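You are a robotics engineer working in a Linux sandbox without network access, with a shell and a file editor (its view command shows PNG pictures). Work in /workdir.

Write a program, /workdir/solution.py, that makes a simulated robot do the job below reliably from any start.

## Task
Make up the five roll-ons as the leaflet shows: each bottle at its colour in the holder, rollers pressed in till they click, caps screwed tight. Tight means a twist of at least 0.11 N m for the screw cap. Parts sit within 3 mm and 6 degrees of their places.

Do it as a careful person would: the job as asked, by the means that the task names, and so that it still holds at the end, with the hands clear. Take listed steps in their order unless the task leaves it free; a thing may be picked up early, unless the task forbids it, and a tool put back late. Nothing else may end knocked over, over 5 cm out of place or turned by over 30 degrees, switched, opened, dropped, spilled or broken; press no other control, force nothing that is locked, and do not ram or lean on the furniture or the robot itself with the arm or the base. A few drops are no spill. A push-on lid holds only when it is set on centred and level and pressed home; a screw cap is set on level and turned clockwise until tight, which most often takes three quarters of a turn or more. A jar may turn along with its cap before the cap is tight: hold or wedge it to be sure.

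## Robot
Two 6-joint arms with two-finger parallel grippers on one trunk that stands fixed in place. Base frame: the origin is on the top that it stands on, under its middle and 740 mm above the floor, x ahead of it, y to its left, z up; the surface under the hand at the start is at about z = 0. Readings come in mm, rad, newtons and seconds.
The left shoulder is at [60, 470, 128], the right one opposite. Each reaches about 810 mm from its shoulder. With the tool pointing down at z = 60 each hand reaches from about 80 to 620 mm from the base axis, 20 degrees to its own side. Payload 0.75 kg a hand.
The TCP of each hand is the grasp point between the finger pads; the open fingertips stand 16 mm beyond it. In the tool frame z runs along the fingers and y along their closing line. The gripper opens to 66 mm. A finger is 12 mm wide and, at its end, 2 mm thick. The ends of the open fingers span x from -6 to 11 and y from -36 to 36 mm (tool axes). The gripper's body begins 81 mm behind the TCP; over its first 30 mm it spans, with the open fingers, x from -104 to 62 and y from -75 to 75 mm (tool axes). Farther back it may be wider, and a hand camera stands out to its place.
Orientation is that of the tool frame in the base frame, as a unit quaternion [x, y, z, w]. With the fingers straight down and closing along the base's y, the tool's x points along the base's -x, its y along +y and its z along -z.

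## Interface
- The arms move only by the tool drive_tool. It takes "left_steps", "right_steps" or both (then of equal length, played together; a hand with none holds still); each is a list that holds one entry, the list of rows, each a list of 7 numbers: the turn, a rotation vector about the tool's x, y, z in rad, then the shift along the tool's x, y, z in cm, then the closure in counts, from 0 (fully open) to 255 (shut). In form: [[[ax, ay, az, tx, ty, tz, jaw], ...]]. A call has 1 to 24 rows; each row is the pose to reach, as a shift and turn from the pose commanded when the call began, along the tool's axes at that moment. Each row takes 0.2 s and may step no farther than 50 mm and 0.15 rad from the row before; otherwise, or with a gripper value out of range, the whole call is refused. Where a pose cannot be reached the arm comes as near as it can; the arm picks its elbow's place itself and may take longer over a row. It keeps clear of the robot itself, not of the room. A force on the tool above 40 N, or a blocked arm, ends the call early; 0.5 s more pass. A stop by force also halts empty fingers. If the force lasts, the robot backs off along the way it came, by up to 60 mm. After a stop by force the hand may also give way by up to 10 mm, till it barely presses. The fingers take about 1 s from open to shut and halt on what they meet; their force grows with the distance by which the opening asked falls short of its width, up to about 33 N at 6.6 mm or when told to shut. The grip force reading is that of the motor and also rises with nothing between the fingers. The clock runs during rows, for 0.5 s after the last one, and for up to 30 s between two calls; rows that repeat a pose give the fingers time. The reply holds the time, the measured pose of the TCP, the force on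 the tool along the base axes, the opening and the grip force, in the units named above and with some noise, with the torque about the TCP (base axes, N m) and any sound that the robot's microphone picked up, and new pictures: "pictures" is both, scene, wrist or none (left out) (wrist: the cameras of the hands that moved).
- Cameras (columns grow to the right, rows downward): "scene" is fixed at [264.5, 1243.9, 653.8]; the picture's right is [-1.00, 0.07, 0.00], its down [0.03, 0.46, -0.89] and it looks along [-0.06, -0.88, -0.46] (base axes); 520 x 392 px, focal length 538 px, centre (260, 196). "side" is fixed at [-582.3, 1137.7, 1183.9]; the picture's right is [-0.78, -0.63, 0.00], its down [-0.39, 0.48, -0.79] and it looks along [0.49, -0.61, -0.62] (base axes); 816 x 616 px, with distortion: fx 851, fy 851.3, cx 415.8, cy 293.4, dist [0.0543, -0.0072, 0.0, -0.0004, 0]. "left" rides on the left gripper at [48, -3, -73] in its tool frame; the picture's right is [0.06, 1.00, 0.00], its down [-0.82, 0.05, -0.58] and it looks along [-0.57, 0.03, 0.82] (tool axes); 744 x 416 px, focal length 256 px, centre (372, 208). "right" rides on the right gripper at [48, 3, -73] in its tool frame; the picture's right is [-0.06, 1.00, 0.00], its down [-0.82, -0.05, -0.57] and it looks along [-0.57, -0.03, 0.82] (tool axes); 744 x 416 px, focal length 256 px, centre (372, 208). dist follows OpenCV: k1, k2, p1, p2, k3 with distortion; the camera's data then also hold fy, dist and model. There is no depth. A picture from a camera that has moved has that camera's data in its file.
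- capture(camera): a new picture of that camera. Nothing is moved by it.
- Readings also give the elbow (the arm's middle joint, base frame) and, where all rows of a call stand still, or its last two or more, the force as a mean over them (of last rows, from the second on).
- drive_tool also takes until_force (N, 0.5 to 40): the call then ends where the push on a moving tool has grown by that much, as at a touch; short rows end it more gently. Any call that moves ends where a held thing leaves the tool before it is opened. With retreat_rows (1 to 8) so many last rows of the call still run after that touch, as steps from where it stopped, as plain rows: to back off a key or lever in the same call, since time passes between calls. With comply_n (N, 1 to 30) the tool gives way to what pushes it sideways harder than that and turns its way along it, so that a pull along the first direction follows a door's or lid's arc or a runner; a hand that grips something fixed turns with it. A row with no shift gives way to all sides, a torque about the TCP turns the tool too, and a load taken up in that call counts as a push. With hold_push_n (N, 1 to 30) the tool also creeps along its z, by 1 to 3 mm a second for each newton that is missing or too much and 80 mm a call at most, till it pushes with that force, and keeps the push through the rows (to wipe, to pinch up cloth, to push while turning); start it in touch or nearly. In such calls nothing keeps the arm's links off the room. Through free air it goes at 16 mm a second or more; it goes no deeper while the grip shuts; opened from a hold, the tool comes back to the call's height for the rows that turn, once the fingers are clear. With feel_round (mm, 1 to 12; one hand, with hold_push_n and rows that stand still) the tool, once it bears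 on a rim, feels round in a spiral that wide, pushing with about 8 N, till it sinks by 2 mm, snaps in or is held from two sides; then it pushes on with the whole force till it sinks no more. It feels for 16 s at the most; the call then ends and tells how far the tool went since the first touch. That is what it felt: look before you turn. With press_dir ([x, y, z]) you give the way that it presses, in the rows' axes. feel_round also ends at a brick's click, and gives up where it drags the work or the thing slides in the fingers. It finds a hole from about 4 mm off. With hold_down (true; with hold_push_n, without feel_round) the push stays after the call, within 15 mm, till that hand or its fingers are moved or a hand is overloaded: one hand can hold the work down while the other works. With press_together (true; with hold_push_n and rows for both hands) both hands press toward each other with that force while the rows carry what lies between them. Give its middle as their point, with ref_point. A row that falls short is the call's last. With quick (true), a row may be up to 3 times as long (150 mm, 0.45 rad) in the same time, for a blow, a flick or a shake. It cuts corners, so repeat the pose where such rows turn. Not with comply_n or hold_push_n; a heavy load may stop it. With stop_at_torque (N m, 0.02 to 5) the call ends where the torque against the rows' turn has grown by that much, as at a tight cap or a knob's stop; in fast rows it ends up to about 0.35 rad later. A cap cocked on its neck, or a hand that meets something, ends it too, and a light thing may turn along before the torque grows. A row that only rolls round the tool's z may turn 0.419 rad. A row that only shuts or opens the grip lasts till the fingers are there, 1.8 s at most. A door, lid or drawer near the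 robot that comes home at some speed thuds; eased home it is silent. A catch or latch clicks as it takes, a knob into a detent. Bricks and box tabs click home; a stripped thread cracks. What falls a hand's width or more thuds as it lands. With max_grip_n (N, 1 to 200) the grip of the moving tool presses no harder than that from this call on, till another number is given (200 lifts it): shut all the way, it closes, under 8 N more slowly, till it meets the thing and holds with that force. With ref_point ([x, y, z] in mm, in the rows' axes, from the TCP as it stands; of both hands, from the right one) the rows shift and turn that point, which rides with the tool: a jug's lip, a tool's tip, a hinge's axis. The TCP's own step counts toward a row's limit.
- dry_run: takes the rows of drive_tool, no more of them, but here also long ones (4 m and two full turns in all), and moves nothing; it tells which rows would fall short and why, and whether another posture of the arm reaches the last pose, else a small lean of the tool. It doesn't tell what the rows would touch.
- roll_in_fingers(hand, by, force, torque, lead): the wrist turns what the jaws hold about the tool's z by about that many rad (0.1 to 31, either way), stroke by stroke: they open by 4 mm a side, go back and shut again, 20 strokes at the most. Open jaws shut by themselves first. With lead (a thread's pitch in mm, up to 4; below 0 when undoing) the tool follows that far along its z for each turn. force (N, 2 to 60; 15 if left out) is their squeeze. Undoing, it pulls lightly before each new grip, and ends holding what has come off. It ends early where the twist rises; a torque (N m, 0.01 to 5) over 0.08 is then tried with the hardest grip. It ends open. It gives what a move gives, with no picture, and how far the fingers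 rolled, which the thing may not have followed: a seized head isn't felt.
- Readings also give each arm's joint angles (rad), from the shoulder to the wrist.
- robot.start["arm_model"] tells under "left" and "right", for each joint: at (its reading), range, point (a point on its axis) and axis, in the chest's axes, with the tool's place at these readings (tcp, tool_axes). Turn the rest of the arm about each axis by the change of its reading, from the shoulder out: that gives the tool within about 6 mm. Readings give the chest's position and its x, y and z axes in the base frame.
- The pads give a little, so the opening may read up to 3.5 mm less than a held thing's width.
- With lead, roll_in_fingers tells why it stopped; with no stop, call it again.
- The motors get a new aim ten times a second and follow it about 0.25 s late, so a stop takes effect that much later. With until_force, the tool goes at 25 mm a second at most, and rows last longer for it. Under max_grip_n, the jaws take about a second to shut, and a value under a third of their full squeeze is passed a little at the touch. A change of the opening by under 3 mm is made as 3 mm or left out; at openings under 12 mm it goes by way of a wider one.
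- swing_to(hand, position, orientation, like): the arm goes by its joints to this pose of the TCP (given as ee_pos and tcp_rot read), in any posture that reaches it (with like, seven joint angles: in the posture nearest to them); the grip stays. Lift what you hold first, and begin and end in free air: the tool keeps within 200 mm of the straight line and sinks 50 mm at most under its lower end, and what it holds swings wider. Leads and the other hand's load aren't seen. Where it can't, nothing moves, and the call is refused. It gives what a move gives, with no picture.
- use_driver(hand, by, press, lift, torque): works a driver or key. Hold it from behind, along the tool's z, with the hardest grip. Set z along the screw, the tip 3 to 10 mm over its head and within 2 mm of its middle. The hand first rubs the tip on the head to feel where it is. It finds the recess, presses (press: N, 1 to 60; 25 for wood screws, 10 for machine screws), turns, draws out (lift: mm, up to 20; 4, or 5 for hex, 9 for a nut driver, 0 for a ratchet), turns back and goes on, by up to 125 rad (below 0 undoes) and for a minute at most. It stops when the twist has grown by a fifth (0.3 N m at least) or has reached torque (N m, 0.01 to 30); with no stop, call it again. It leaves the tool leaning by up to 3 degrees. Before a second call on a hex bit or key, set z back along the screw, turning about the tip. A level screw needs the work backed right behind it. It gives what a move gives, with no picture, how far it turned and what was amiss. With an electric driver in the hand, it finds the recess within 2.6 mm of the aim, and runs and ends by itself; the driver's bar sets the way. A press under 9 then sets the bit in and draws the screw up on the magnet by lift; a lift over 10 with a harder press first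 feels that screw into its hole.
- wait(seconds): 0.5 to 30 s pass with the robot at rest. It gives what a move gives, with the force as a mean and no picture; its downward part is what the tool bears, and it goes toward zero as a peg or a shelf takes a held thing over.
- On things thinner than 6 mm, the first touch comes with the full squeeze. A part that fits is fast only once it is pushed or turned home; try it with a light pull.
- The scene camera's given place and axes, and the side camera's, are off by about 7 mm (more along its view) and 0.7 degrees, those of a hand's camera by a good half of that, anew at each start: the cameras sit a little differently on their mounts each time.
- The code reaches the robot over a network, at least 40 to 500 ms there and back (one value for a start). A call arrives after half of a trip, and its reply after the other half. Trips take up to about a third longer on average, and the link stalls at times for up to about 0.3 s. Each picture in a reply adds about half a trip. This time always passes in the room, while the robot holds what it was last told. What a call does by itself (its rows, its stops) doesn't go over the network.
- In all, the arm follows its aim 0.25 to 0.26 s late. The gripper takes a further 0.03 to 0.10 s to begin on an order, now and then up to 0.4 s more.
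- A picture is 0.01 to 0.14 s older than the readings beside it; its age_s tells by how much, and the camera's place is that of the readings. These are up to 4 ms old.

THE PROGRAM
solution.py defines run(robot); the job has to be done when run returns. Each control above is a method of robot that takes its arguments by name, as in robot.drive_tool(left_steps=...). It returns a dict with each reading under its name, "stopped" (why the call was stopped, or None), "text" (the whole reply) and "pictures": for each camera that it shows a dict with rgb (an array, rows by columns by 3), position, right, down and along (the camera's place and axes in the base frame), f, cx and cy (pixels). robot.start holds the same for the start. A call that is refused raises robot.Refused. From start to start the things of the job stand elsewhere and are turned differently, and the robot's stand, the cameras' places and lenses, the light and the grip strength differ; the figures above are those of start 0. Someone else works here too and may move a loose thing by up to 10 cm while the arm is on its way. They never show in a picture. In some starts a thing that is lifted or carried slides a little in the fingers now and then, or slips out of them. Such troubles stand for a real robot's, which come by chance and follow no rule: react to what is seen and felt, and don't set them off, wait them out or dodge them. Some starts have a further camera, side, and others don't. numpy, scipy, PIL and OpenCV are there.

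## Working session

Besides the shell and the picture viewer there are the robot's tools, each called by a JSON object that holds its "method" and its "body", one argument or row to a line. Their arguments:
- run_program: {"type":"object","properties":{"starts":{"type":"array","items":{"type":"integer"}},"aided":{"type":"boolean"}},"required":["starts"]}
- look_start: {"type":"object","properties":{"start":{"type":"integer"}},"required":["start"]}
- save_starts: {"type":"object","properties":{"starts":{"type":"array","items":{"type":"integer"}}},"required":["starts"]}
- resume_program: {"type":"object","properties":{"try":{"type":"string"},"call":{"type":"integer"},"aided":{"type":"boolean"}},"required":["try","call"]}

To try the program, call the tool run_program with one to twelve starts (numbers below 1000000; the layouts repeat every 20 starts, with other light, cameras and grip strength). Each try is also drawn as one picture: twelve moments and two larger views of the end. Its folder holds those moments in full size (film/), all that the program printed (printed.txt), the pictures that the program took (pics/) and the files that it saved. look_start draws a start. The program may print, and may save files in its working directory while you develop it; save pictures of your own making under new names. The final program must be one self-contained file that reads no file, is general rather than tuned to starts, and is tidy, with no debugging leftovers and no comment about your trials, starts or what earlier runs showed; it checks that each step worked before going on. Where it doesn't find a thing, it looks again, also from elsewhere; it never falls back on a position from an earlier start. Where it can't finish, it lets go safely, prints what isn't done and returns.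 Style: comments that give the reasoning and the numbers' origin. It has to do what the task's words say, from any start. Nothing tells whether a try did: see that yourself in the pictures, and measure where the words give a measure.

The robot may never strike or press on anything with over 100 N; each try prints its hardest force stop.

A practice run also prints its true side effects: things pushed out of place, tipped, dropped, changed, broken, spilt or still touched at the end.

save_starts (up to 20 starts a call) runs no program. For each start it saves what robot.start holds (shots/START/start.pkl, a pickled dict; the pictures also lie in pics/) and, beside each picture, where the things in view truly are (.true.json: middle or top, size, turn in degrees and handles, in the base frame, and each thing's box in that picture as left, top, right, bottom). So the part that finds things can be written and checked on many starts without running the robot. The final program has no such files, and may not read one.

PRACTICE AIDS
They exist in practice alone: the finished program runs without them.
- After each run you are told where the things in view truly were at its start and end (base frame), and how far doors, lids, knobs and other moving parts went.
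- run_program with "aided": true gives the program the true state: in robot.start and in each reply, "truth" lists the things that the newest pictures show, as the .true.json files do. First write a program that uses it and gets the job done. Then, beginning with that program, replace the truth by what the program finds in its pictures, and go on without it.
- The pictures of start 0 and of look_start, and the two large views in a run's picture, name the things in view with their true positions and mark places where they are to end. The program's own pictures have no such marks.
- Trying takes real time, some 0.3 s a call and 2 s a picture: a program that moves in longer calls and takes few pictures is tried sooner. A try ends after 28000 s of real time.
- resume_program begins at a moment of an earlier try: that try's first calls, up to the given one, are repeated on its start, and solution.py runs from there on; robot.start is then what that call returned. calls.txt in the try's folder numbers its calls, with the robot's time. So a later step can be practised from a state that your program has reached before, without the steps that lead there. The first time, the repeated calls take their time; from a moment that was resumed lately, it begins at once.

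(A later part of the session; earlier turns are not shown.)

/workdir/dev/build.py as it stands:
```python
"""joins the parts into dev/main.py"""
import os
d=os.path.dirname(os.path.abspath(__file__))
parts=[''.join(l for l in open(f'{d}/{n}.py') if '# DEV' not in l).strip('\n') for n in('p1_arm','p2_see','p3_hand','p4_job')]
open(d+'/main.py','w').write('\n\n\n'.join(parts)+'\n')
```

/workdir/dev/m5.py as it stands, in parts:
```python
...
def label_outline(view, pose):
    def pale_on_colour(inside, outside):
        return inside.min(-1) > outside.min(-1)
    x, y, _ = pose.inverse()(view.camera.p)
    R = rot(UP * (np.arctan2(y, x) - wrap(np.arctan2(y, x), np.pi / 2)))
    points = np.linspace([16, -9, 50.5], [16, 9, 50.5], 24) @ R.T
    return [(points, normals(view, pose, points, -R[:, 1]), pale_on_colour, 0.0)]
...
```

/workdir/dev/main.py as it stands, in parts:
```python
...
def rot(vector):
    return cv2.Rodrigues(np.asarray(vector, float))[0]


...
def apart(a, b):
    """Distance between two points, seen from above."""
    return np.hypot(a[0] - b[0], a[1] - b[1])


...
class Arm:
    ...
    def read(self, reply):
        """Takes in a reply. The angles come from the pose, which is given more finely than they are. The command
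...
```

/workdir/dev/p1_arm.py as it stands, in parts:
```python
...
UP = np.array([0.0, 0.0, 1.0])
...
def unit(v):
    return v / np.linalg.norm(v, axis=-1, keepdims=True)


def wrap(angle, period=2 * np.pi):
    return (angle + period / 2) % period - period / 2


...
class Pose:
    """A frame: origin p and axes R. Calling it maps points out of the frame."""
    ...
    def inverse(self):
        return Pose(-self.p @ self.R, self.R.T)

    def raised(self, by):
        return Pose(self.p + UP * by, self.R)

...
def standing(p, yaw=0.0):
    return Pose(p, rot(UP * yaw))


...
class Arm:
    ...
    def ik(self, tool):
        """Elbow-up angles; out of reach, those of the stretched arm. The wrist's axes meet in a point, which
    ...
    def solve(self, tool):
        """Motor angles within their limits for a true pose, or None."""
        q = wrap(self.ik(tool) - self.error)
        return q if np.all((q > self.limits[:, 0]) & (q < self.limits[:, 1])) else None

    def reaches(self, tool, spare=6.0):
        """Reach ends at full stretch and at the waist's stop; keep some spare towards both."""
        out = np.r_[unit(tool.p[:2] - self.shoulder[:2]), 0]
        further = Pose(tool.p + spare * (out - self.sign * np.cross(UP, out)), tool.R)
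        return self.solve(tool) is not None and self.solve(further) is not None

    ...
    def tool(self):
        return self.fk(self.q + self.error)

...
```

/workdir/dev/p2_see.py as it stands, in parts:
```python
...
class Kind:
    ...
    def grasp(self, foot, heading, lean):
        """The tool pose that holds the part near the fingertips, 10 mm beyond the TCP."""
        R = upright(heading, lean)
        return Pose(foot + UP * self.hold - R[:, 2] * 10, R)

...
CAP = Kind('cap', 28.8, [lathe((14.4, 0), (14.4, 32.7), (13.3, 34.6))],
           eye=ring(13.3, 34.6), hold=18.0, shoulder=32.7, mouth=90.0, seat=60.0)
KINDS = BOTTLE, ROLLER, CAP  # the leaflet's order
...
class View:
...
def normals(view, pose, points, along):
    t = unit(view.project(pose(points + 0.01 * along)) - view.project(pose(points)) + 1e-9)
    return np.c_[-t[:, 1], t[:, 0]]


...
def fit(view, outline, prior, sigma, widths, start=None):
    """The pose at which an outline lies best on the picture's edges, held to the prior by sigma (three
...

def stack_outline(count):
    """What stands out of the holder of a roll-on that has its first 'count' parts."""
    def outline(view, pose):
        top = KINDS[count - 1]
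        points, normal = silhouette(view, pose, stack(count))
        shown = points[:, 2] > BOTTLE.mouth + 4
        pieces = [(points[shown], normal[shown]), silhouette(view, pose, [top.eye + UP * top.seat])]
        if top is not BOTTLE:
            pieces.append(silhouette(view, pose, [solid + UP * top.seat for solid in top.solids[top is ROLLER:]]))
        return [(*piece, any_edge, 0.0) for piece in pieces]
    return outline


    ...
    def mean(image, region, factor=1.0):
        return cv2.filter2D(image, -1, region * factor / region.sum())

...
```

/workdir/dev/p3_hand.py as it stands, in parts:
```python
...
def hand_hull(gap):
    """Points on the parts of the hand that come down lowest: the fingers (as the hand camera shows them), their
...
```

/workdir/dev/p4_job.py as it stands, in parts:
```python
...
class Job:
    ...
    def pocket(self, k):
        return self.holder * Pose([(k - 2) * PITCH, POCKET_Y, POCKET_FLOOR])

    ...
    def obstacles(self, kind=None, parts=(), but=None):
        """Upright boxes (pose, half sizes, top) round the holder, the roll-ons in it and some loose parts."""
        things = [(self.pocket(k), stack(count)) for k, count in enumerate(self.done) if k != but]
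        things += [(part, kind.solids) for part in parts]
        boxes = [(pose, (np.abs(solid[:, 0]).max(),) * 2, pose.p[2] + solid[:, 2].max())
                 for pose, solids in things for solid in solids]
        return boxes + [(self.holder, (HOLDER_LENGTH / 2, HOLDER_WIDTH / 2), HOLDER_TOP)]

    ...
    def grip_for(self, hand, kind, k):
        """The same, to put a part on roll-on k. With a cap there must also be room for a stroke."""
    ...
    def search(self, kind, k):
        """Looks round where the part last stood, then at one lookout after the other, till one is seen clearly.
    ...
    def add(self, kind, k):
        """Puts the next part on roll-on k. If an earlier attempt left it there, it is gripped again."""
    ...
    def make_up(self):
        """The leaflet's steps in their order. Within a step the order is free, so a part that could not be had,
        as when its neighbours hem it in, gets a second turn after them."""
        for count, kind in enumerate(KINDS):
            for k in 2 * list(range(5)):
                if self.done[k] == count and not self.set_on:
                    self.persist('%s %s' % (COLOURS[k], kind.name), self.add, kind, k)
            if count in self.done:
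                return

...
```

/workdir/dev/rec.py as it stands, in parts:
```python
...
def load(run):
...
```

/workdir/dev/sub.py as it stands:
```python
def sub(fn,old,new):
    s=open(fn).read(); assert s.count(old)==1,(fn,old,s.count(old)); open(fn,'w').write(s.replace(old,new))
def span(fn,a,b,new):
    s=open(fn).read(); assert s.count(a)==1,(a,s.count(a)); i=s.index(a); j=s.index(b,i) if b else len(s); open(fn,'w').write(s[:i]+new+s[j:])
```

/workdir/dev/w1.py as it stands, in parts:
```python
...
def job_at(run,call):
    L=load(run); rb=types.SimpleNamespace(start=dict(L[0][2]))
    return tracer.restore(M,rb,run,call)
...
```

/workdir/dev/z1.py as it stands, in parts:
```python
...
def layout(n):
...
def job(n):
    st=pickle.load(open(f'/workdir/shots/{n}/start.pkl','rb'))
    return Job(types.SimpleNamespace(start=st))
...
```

```bash
cd /workdir/dev; cat m2.py; echo ------; cat m5.py; echo -----; cat z1.py; echo ----; cat w1.py; ls ..; ls ../tries | tail -15
```

```text
"""grip_for feasibility under random joint errors"""
from z1 import *
import sys
rng=np.random.default_rng(1)
for n in map(int,sys.argv[1].split(',')):
    H,tray,black,T=layout(n); j=job(n); j.holder=H; s=''
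    for ki,kind in enumerate(KINDS):
        for k in (0,4) if len(sys.argv)<4 else range(5):
            j.done=[ki+1]*k+[ki]*(5-k); L=[]
            for i in range(int(sys.argv[2])):
                for h in j.hands: h.error=np.clip(rng.normal(size=6),-2,2)*[0.015,0.008,0.008,0.045,0.045,0.045]
                best=None
                for h in (j.left,j.right) if j.pocket(k).p[1]>0 else (j.right,j.left):
                    g=j.grip_for(h,kind,k)
                    if g: best=max(best if best is not None else -9,g[0])
                    if best==0: break
                L.append(best)
            ok=[l for l in L if l is not None]
            if len(ok)<len(L) or min(ok)<-0.2: s+=' | %s%d fail %d lean %.2f..%.2f'%(kind.name,k,len(L)-len(ok),max(ok or [9]),min(ok or [9]))
    print(n,s,flush=True)
------
from w1 import *
import re,sys,os,pickle
TRUE={155:(-2,2,-1,0,0),142:(3,1,1,0,-1),175:(-1,2,-1,-2,0),146:(4,4,4,2,-1),147:(-1,-1,-1,1,1),152:(0,2,1,1,0),157:(3,3,4,3,1),159:(0,-1,1,1,-1),158:(3,-1,0,3,2),143:(2,-2,-1,-1,-1),149:(1,2,-1,2,2)}
if not os.path.exists('skew.pkl'):
    D=[]
    for d in sorted(glob.glob('/workdir/runs/03[35]*')):
        run=os.path.basename(d); s=int(run.split('start')[1])
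        L=[l for l in open(d+'/trace.txt') if re.search(r'inspect\(.,cap.*yaw',l)]
        if not L: continue
        ns={int(re.search(r'cap,(\d)',l)[1]):int(l[:4]) for l in L}; V=views(run,set(ns.values()))
        for k,n in ns.items():
            j=job_at(run,n); v=V[n]
            for kk,c in enumerate(j.done):
                for solid in stack(c) if kk!=k else (): v.hide(j.pocket(kk)(np.maximum(solid,[-np.inf,-np.inf,BOTTLE.mouth])))
            b=fit(v,stack_outline(3),j.pocket(k),[2,2,1,0.005,0.005,0.08],(8,5,3,2))
            v.image=np.float16(v.image); v.kind=None
            D.append((s,k,v,b,j.holder.yaw,TRUE[s][k] if s in TRUE else np.nan))
    pickle.dump(D,open('skew.pkl','wb'))
D=pickle.load(open('skew.pkl','rb'))
def label_outline(view, pose):
    def pale_on_colour(inside, outside):
        return inside.min(-1) > outside.min(-1)
    x, y, _ = pose.inverse()(view.camera.p)
    R = rot(UP * (np.arctan2(y, x) - wrap(np.arctan2(y, x), np.pi / 2)))
    points = np.linspace([16, -9, 50.5], [16, 9, 50.5], 24) @ R.T
    return [(points, normals(view, pose, points, -R[:, 1]), pale_on_colour, 0.0)]
R=[]; ims=[]
for s,k,v,b,hy,t in D:
    v.image=np.float32(v.image)
    l=fit(v,label_outline,standing(b.p,hy),[1.5,1.5,0.1,1e-3,1e-3,0.3],(4,3,2))
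    b=fit(v,lambda view,pose:stack_outline(3)(view,pose)+label_outline(view,pose),standing(b.p,hy),[2,2,1,0.005,0.005,0.08],(8,5,3,2))
    c=b.inverse()(v.camera.p); a=np.degrees(wrap(np.arctan2(c[1],c[0]),np.pi/2))
    R.append((s,k,t,np.degrees(wrap(b.yaw-hy,np.pi/2)),np.degrees(wrap(l.yaw-hy,np.pi/2)),l.support,a,apart(l.p,b.p)))
    if l.support<0.9 or abs(R[-1][4]-t)>1.6 or abs(a)>30: ims.append(draw(v,[(label_outline,l)],half=40,size=200,text='%d %d t%.0f\nold %.1f new %.1f\ns%.2f a%.0f'%R[-1][:7]))
R=np.array(R); ok=~np.isnan(R[:,2])
print(len(R),'old err',np.mean((R[:,3]-R[:,2])[ok]),np.std((R[:,3]-R[:,2])[ok]),np.abs(R[:,3]-R[:,2])[ok].max(),'new',np.mean((R[:,4]-R[:,2])[ok]),np.std((R[:,4]-R[:,2])[ok]),np.abs(R[:,4]-R[:,2])[ok].max())
print('support',np.percentile(R[:,5],[0,5,25,50])*100,'shift',np.percentile(R[:,7],[50,95,100]),'skew',np.percentile(R[:,4],[0,5,25,50,75,95,100]))
if ims: sheet(ims[:27],cols=9)
-----
import json,glob,pickle,types,sys
from main import *
import main as M
def layout(n):
    T={}
    for f in glob.glob(f'/workdir/shots/{n}/pics/*.true.json'):
        d=json.load(open(f))
        for t in (d if isinstance(d,list) else d.get('things',d)): T[(t['name'],tuple(t['centre']))]=t
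    T=list(T.values())
    H=[t for t in T if 'holder' in t['name']][0]
    rs=[t for t in T if 'roller' in t['name'] or 'screw' in t['name']]; bs=[t for t in T if 'bottle' in t['name']]
    tray=standing([*np.mean([t['centre'][:2] for t in rs],0),0],np.radians(rs[0]['yaw']))
    black=standing([*np.mean([t['centre'][:2] for t in bs],0),0],np.radians(bs[0]['yaw']))
    return standing([*H['centre'][:2],0],np.radians(H['yaw'])),tray,black,T
def job(n):
    st=pickle.load(open(f'/workdir/shots/{n}/start.pkl','rb'))
    return Job(types.SimpleNamespace(start=st))
if __name__=='__main__':
  ims=[]
  for n in range(20):
    H,tray,black,T=layout(n); j=job(n); j.holder=H; j.done=[3,3,3,3,2]
    im=np.full((260,300,3),255,np.uint8)
    px=lambda p:(int(150-p[1]*0.5),int(250-p[0]*0.55))
    for P,h,c in((H,(148,38),(0,0,0)),(tray,(128,68),(255,0,0)),(black,(100,70),(90,90,90))):
        cv2.polylines(im,[np.int32([px(P([a*h[0],b*h[1],0])) for a,b in((1,1),(1,-1),(-1,-1),(-1,1))])],True,c,1)
    cnt=[0,0,0]
    for x in range(120,391,15):
        for y in range(-210,211,15):
            p=np.array([x,y,0.])
            if not np.any(np.abs(H.inverse()(p)[:2]) > (148+35,38+35)) or not np.any(np.abs(tray.inverse()(p)[:2]) > (128+32,68+32)): continue
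            for i,ln in enumerate((0,-0.09,-0.21)):
                if all(j.grip_at(h,CAP,standing(p),[ln],10) for h in j.hands):
                    cv2.circle(im,px(p),3,((0,180,0),(0,180,255),(0,0,255))[i],-1); cnt[i]+=1; break
    cv2.putText(im,'%d %s'%(n,cnt),(3,14),0,0.5,(0,0,0),1); ims.append(im)
  cv2.imwrite('/workdir/v1.png',np.vstack([np.hstack(ims[i:i+5]) for i in range(0,20,5)]))
----
from lv import *
import tracer,types
from rec import load
def job_at(run,call):
    L=load(run); rb=types.SimpleNamespace(start=dict(L[0][2]))
    return tracer.restore(M,rb,run,call)
if __name__=='__main__':
  ims=[]
  for run,ns,tk in(('026_start22',(338,340,342),0),('026_start23',(196,199,201),1)):
    V=views(run); j=job_at(run,ns[0])
    ns=[n for n in V if ns[0]-3<=n<=ns[-1]][-3:]
    for n in ns:
        v=V[n]; hand=j.hands[v.side=='right']; taker=j.hands[tk]; hand.kind,hand.held=v.kind,v.held; kind=v.kind
        for s in kind.solids: v.hide((v.tool*v.held)(s))
        im=(255*(v.rgb[:,:,::-1]/255)**0.8).astype(np.uint8); im[v.free==0]//=2
        H=j.holder.inverse()
        for x in range(120,346,15):
            for y in range(-210,211,15):
                p=np.array([x,y,0.])
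                if not np.any(np.abs(H(p)[:2]) > (HOLDER_LENGTH / 2 + 35, HOLDER_WIDTH / 2 + 35)): continue
                us=any(j.fits(hand, hand.pose_for(p, yaw), kind.opening, j.obstacles(), 40, 10) and j.grip_at(taker, kind, standing(p, yaw), (), [0], 10) for yaw in (ALL_ROUND if j.grip_at(taker, CAP if kind is BOTTLE else kind, Pose(p), (), [0], 10) else ()))
                b=is_bare(v,p,36); b2=is_bare(v,p,27)
                u=tuple(np.int32(v.project(p)))
                cv2.circle(im,u,5 if us else 2,(0,255,0) if b else (0,255,255) if b2 else (0,0,255),-1)
        ims.append(label(cv2.resize(im,None,fx=.7,fy=.7,interpolation=cv2.INTER_AREA),str(n)))
  sheet(ims,cols=3)
dev
m_left.jpg
m_right.jpg
m_scene.jpg
m_side.jpg
mont.py
ov.py
pics
reach.py
runs
shots
solution.py
start0
v1.jpg
v1.png
v2.jpg
v_cap.jpg
v_roller.jpgls: cannot access '../tries': No such file or directory
```

```bash
cd /workdir/dev; cat ../runs/036_start195/printed.txt | tail -30; cat > n1.py <<'E'
from z1 import *
import sys
n=int(sys.argv[1]); k=int(sys.argv[2])
H,tray,black,T=layout(n); j=job(n); j.holder=H
print(H.p,np.degrees(H.yaw),j.pocket(k).p)
j.done=[3]*k+[2]*(5-k)
def why(hand,tool,gap,boxes,rise,margin=3.0):
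    for by in (0,rise):
        if not hand.reaches(tool.raised(by),margin+3):
            t=tool.raised(by); out = np.r_[unit(t.p[:2] - hand.shoulder[:2]), 0]
            f=Pose(t.p + (margin+3) * (out - hand.sign * np.cross(UP, out)), t.R)
            q=wrap(hand.ik(f)-hand.error); bad=(q<=hand.limits[:,0])|(q>=hand.limits[:,1])
            return str(np.argmax(bad))
    if abs(hand.solve(tool)[5])>2.85: return 'w'
    hull=tool(hand_hull(gap))
    for i,(pose,half,top) in enumerate(boxes):
        m=np.all(np.abs(pose.inverse()(hull)[:, :2]) < np.add(half, margin), axis=1)& (hull[:, 2] < top + 3)
        if m.any():
            a=np.argmax(m); return 'F' if a<22 else 'R' if a<49 else 'C' if a<55 else 'B'
    return '.'
for hand in j.hands:
  for e in (0,-0.037):
    hand.error=np.array([e,0,0,0,0,0.]); print(hand.side,e)
    foot,boxes=j.pocket(k)(UP*CAP.seat),j.obstacles(but=k)
    for lean in -np.arange(0,0.75,0.06):
        print('%5.2f'%lean,''.join(why(hand,CAP.grasp(foot,np.radians(h),lean),CAP.opening,boxes,38) for h in range(-180,180,4)))
E
python n1.py 15 4
```

```text
purple cap: the purple place is out of reach
purple cap: the purple place is out of reach
purple cap: the purple place is out of reach
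purple cap: the purple place is out of reach
purple cap: the purple place is out of reach
purple cap: the purple place is out of reach
purple cap: the purple place is out of reach
purple cap: the purple place is out of reach
purple cap: the purple place is out of reach
purple cap: the purple place is out of reach
purple cap: the purple place is out of reach
purple cap: the purple place is out of reach
purple cap: the purple place is out of reach
purple cap: the purple place is out of reach
purple cap: the purple place is out of reach
purple cap: the purple place is out of reach
purple cap: the purple place is out of reach
purple cap: the purple place is out of reach
purple cap: the purple place is out of reach
purple cap: the purple place is out of reach
Not done: purple cap.
[206.  90.   0.] 140.0 [113.37853708 160.08200273   8.        ]
left 0
-0.00 000000000000000000000000000000000000000000000000000000000000000000000000000000000000000000
-0.06 000000000000000000000000000000000000000000000000000000000000000000000000000000000000000000
-0.12 000000000000000000000000000000000000000000000000000000000000000000000000000000000000000000
-0.18 ...........0000000000000000000000000000000000000000000000000000000000000000000000000000...
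-0.24 ................000000000000000000000000000000000000000000000000000000000000000000........
-0.30 .FFFFFFFF..........0000000000000000000000000000000000000000000000000000000000000..........
-0.36 FFFFFFFFFF..........0000000000000000000000000000000000000000000000000000000000............
-0.42 FFFFFFFFFF...........00000000000000000000000000000000000000000000000000000000.............
-0.48 FFFFFFFFFF............0000000000000000000000000000000000000000000000000000000............F
-0.54 FFFFFFFFFF............000000000000000000000000000000000000000000000000000000w............F
-0.60 FFFFFFFFFF.............00000000000000000000000000000000000000000000000000000w...........FF
-0.66 FFFFFFFFFF.............0000000000000000000000000000000000000000000000000000ww...........FF
-0.72 FFFFFFFFF..............0000000000000000000000000000000000000000000000000000ww...........FF
left -0.037
-0.00 000000000000000000000000000000000000000000000000000000000000000000000000000000000000000000
-0.06 000000000000000000000000000000000000000000000000000000000000000000000000000000000000000000
-0.12 000000000000000000000000000000000000000000000000000000000000000000000000000000000000000000
-0.18 000000000000000000000000000000000000000000000000000000000000000000000000000000000000000000
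-0.24 ...........00000000000000000000000000000000000000000000000000000000000000000000000000000..
-0.30 .FFFFFFFF.......00000000000000000000000000000000000000000000000000000000000000000000......
-0.36 FFFFFFFFFF........0000000000000000000000000000000000000000000000000000000000000000........
-0.42 FFFFFFFFFF.........0000000000000000000000000000000000000000000000000000000000000..........
-0.48 FFFFFFFFFF..........00000000000000000000000000000000000000000000000000000000000..........F
-0.54 FFFFFFFFFF...........000000000000000000000000000000000000000000000000000000000...........F
-0.60 FFFFFFFFFF............00000000000000000000000000000000000000000000000000000000..........FF
-0.66 FFFFFFFFFF............0000000000000000000000000000000000000000000000000000000...........FF
-0.72 FFFFFFFFF.............0000000000000000000000000000000000000000000000000000000...........FF
right 0
-0.00 000000000000000000000000000000000000000000000000000000000000000000000000000000000000000000
-0.06 000000000000000000000000000000000000000000000000000000000000000000000000000000000000000000
-0.12 000000000000000000000000000000000000000000000000000000000000000000000000000000000000000000
-0.18 000000000000000000000000000000000000000000000000000000000000000000000000000000000000000000
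-0.24 000000000000000000000000000000000000000000000000000000000000000000000000000000000000000000
-0.30 000000000000000000000000000000000000000000000000000000000000000000000000000000000000000000
-0.36 000000000000000000000000000000000000000000000000000000000000000000000000000000000000000000
-0.42 000000000000000000000000000000000000000000000000000000000000000000000000000000000000000000
-0.48 000000000000000000000000000000000000000000000000000000000000000000000000000000000000000000
-0.54 000000000000000000000000000000000000000000000000000000000000000000000000000000000000000000
-0.60 100000000000000000000000000000000000000000000000000000000000000000000000000000000002222221
-0.66 11110000000000000000000000000000000000000000000000000000000000000000000000000000.222111111
-0.72 111110000000000000000000000000000000000000000000000000000000000000000000000000....21111111
right -0.037
-0.00 000000000000000000000000000000000000000000000000000000000000000000000000000000000000000000
-0.06 000000000000000000000000000000000000000000000000000000000000000000000000000000000000000000
-0.12 000000000000000000000000000000000000000000000000000000000000000000000000000000000000000000
-0.18 000000000000000000000000000000000000000000000000000000000000000000000000000000000000000000
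-0.24 000000000000000000000000000000000000000000000000000000000000000000000000000000000000000000
-0.30 000000000000000000000000000000000000000000000000000000000000000000000000000000000000000000
-0.36 000000000000000000000000000000000000000000000000000000000000000000000000000000000000000000
-0.42 000000000000000000000000000000000000000000000000000000000000000000000000000000000000000000
-0.48 000000000000000000000000000000000000000000000000000000000000000000000000000000000000000000
-0.54 000000000000000000000000000000000000000000000000000000000000000000000000000000000000000000
-0.60 000000000000000000000000000000000000000000000000000000000000000000000000000000000000000000
-0.66 000000000000000000000000000000000000000000000000000000000000000000000000000000000000000000
-0.72 000000000000000000000000000000000000000000000000000000000000000000000000000000000000011100
```

```bash
cd /workdir/dev; cat > n2.py <<'E'
from z1 import *
for n in range(20):
    H,tray,black,T=layout(n); j=job(n); j.holder=H
    s=''
    for ki,kind in enumerate(KINDS):
        j.done=[ki]*5
        L=[max([g[0] for h in j.hands if (g:=j.grip_for(h,kind,k))],default=-9) for k in range(5)]
        s+=' | '+' '.join('%2.0f'%(-l*100) for l in L)
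    print('%2d'%n,H.p[:2],'%4.0f'%np.degrees(H.yaw),j.left.shoulder,s,flush=True)
E
time python n2.py
```

```text
 0 [218. 138.]  -29 [ 60. 470. 128.]  | 12  0  0  0  0 |  9  0  0  0  0 | 12  0  0  0  0
 1 [246. 142.] -166 [ 60. 470. 128.]  |  0  0  0  0 15 |  0  0  0  0 15 |  0  0  0  0 18
 2 [286. 110.]   94 [ 60. 470. 128.]  |  0  0  0  0  0 |  0  0  0  0  0 |  0  0  0  0  0
 3 [319.  -4.]  -74 [ 60. 470. 128.]  |  0  0  0  0  0 |  0  0  0  0  0 |  0  0  0  0  0
 4 [296.  77.] -165 [ 60. 470. 128.]  |  0  0  0  0  0 |  0  0  0  0  0 |  0  0  0  0  0
 5 [230. 105.] -130 [ 60. 470. 128.]  |  0  0  0  0 15 |  0  0  0  0 15 |  0  0  0  0 15
 6 [270.  27.]  -97 [ 60. 470. 128.]  |  0  0  0  0  0 |  0  0  0  0  0 |  0  0  0  0  0
 7 [237. 106.]  -86 [ 60. 470. 128.]  |  0  0  0  0  0 |  0  0  0  0  0 |  0  0  0  0  0
 8 [202.  67.]   48 [ 60. 470. 128.]  | 36 15  0  0  0 | 33 12  0  0  0 | 39 15  0  0  0
 9 [296.  54.]   -5 [ 60. 470. 128.]  |  0  0  0  0  0 |  0  0  0  0  0 |  0  0  0  0  0
10 [268. 121.] -124 [ 60. 470. 128.]  |  0  0  0  0  0 |  0  0  0  0  0 |  0  0  0  0  0
11 [255.  68.]  142 [ 60. 470. 128.]  |  0  0  0  0  0 |  0  0  0  0  0 |  0  0  0  0  0
12 [304.  41.]   18 [ 60. 470. 128.]  |  0  0  0  0  0 |  0  0  0  0  0 |  0  0  0  0  0
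13 [272.  44.]   36 [ 60. 470. 128.]  |  6  0  0  0  0 |  6  0  0  0  0 |  6  0  0  0  0
14 [260.  91.]   32 [ 60. 470. 128.]  | 12  0  0  0  0 | 12  0  0  0  0 | 15  0  0  0  0
15 [206.  90.]  140 [ 60. 470. 128.]  |  0  0  0  0 21 |  0  0  0  0 18 |  0  0  0  0 21
16 [266. 107.]  166 [ 60. 470. 128.]  |  0  0  0  0  3 |  0  0  0  0  3 |  0  0  0  0  3
17 [243. 112.]  -76 [ 60. 470. 128.]  |  0  0  0  0  0 |  0  0  0  0  0 |  0  0  0  0  0
18 [226. 118.]  121 [ 60. 470. 128.]  |  0  0  0  0  0 |  0  0  0  0  0 |  0  0  0  0  0
19 [248. 110.]  -85 [ 60. 470. 128.]  |  0  0  0  0  0 |  0  0  0  0  0 |  0  0  0  0  0
real	0m9.664s
user	0m9.695s
sys	0m0.065s
```

```bash
cd /workdir/dev; cat > n3.py <<'E'
"""grip_for feasibility under random joint errors, near end first"""
from z1 import *
import sys
rng=np.random.default_rng(1)
for n in map(int,sys.argv[1].split(',')):
    H,tray,black,T=layout(n); j=job(n); j.holder=H; s=''
    order=sorted(range(5),key=lambda k:j.pocket(k).p[0])
    for ki,kind in enumerate(KINDS):
        for i0,k in enumerate(order[:2]):
            j.done=[ki+(kk in order[:i0]) for kk in range(5)]; L=[]
            for i in range(int(sys.argv[2])):
                for h in j.hands:
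                    h.error=np.clip(rng.normal(size=6),-2,2)*[0.022,0.008,0.008,0.045,0.045,0.045]
                best=None
                for h in (j.left,j.right) if j.pocket(k).p[1]>0 else (j.right,j.left):
                    g=j.grip_for(h,kind,k)
                    if g: best=max(best if best is not None else -9,g[0])
                    if best is not None: break
                L.append(best)
            ok=[l for l in L if l is not None]
            if len(ok)<len(L) or min(ok)<-0.2: s+=' | %s%d fail %d lean %.2f..%.2f'%(kind.name,k,len(L)-len(ok),max(ok or [9]),min(ok or [9]))
    print(n,s,flush=True)
E
(time python n3.py 15,0,1,5 40) & (time python n3.py 8,13,14,16 40); wait
```

```text
15  | bottle4 fail 0 lean -0.15..-0.30 | roller4 fail 0 lean -0.12..-0.24 | cap4 fail 0 lean -0.12..-0.30
0  | bottle0 fail 0 lean -0.06..-0.21 | cap0 fail 0 lean -0.06..-0.21
8  | bottle0 fail 0 lean -0.27..-0.45 | bottle1 fail 0 lean -0.09..-0.24 | roller0 fail 0 lean -0.21..-0.42 | roller1 fail 0 lean -0.03..-0.21 | cap0 fail 0 lean -0.27..-0.54 | cap1 fail 0 lean -0.06..-0.27
1  | bottle4 fail 0 lean -0.06..-0.21 | roller4 fail 0 lean -0.06..-0.21 | cap4 fail 0 lean -0.06..-0.30
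13  | cap0 fail 0 lean -0.00..-0.21
5  | bottle4 fail 0 lean -0.03..-0.27 | roller4 fail 0 lean -0.03..-0.24 | cap4 fail 0 lean -0.06..-0.30
14  | cap0 fail 0 lean -0.03..-0.27
16 
real	0m9.013s
user	0m8.879s
sys	0m0.040s

real	0m10.505s
user	0m10.394s
sys	0m0.055s
```

```bash
cd /workdir/dev; cat > n4.py <<'E'
"""grip_for feasibility for other holder poses"""
from z1 import *
import sys
rng=np.random.default_rng(int(sys.argv[1])); j=job(0); bad=0;N=0
while N<150:
    H=standing([rng.uniform(195,325),rng.uniform(-10,150),0],rng.uniform(-np.pi,np.pi))
    if not 210<np.hypot(*H.p[:2])<325: continue
    N+=1; j.holder=H
    for h in j.hands: h.error=np.clip(rng.normal(size=6),-2,2)*[0.018,0.008,0.008,0.045,0.045,0.045]
    order=sorted(range(5),key=lambda k:j.pocket(k).p[0]); s=''
    for ki,kind in enumerate(KINDS):
        for i0,k in enumerate(order):
            j.done=[ki+(kk in order[:i0]) for kk in range(5)]
            if not any(j.grip_for(h,kind,k) for h in j.hands): s+=' %s#%d at %s'%(kind.name,i0,j.pocket(k).p[:2].round())
    if s: bad+=1; print(H.p[:2].round(),round(np.degrees(H.yaw)),s)
print(bad,'of',N)
E
(time python n4.py 1) & (time python n4.py 2); wait
```

```text
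0 of 150
[196.  78.] 27  cap#0 at [90. 30.]
1 of 150
real	0m13.064s
user	0m12.857s
sys	0m0.049s

real	0m13.232s
user	0m13.102s
sys	0m0.047s
```

```bash
cd /workdir/dev; cat > ed1.py <<'E'
from sub import sub, span
sub('p2_see.py', '''def stack_outline(count):
    """What stands out''', '''def label_outline(view, pose):
    """The top edge of the label on the bottle's face that is turned to the camera. It shows the bottle's turn
    to half a degree, three times as well as the rounded body does."""
    def pale_on_colour(inside, outside):
        return inside.min(-1) > outside.min(-1)
    x, y, _ = pose.inverse()(view.camera.p)
    R = rot(UP * np.pi / 2 * np.round(np.arctan2(y, x) / (np.pi / 2)))
    points = np.linspace([16, -9, 50.5], [16, 9, 50.5], 24) @ R.T
    return [(points, normals(view, pose, points, -R[:, 1]), pale_on_colour, 0.0)]


def stack_outline(count):
    """What stands out''')
sub('p2_see.py', '''        return [(*piece, any_edge, 0.0) for piece in pieces]
''', '''        return [(*piece, any_edge, 0.0) for piece in pieces] + (label_outline(view, pose) if top is CAP else [])
''')
sub('p4_job.py', '''        """The leaflet's steps in their order. Within a step the order is free, so a part that could not be had,
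        as when its neighbours hem it in, gets a second turn after them."""
        for count, kind in enumerate(KINDS):
            for k in 2 * list(range(5)):
''', '''        """The leaflet's steps in their order. Within a step the order is free. It begins nearest the trunk, where
        the hand has to lean most and a tall neighbour would be in its way; and a part that could not be had, as
        when its neighbours hem it in, gets a second turn after them."""
        for count, kind in enumerate(KINDS):
            for k in 2 * sorted(range(5), key=lambda k: self.pocket(k).p[0]):
''')
E
python ed1.py && python build.py && awk 'length>120' main.py; ls ../runs | tail -40 | tr '\n' ' '
cat > n5.py <<'E'
from w1 import *
import re,sys,os,pickle
TRUE={155:(-2,2,-1,0,0),142:(3,1,1,0,-1),175:(-1,2,-1,-2,0),146:(4,4,4,2,-1),147:(-1,-1,-1,1,1),152:(0,2,1,1,0),157:(3,3,4,3,1),159:(0,-1,1,1,-1),158:(3,-1,0,3,2),143:(2,-2,-1,-1,-1),149:(1,2,-1,2,2)}
D=pickle.load(open('skew.pkl','rb'))
P={}
for d in sorted(glob.glob('/workdir/runs/03[35]*')):
    run=os.path.basename(d); s=int(run.split('start')[1])
    L=[l for l in open(d+'/trace.txt') if re.search(r'inspect\(.,cap.*yaw',l)]
    if not L: continue
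    ns={int(re.search(r'cap,(\d)',l)[1]):int(l[:4]) for l in L}
    for k,n in ns.items(): P[s,k]=job_at(run,n).pocket(k)
pickle.dump(P,open('skewP.pkl','wb'))
R=[]
for s,k,v,b,hy,t in D:
    v.image=np.float32(v.image)
    n=fit(v,stack_outline(3),P[s,k],[2,2,1,0.005,0.005,0.08],(8,5,3,2))
    n2=fit(v,stack_outline(3),standing(b.p,hy),[2,2,1,0.005,0.005,0.08],(8,5,3,2))
    R.append((s,k,t,*[np.degrees(wrap(x.yaw-hy,np.pi/2)) for x in (b,n,n2)],b.support,n.support,apart(n.p,P[s,k].p)))
R=np.array(R); ok=~np.isnan(R[:,2])
for i in (3,4,5): e=(R[:,i]-R[:,2])[ok]; print(len(R),ok.sum(),e.mean(),e.std(),np.abs(e).max())
print(np.abs(R[:,4]-R[:,5]).max(), np.percentile(R[:,6],[0,5,50]),np.percentile(R[:,7],[0,5,50]),R[:,8].max())
E
python n5.py
```

```text
032_start117 032_start118 032_start119 033_start102 033_start115 033_start121 033_start122 033_start123 033_start124 033_start125 033_start128 033_start129 033_start132 033_start133 033_start135 034_start122 035_start140 035_start142 035_start143 035_start146 035_start147 035_start149 035_start152 035_start155 035_start157 035_start158 035_start159 035_start175 036_start160 036_start161 036_start162 036_start164 036_start165 036_start168 036_start170 036_start171 036_start173 036_start174 036_start176 036_start195 108 55 0.031700811966425 1.5046248328470078 5.915621402304082
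108 55 0.10280757477286055 0.42359921541501966 0.9748409970755427
108 55 0.111688504417226 0.4807353536235144 1.0872539952162295
1.177089830482171 [0.7 0.8 0.9] [0.8 0.8 0.9] 2.426469902007442
```

```bash
cd /workdir/dev; cp main.py main_037.py; cp main.py ../solution.py; python -c "import ast;ast.parse(open('../solution.py').read())"
```

```text
(no output)
```

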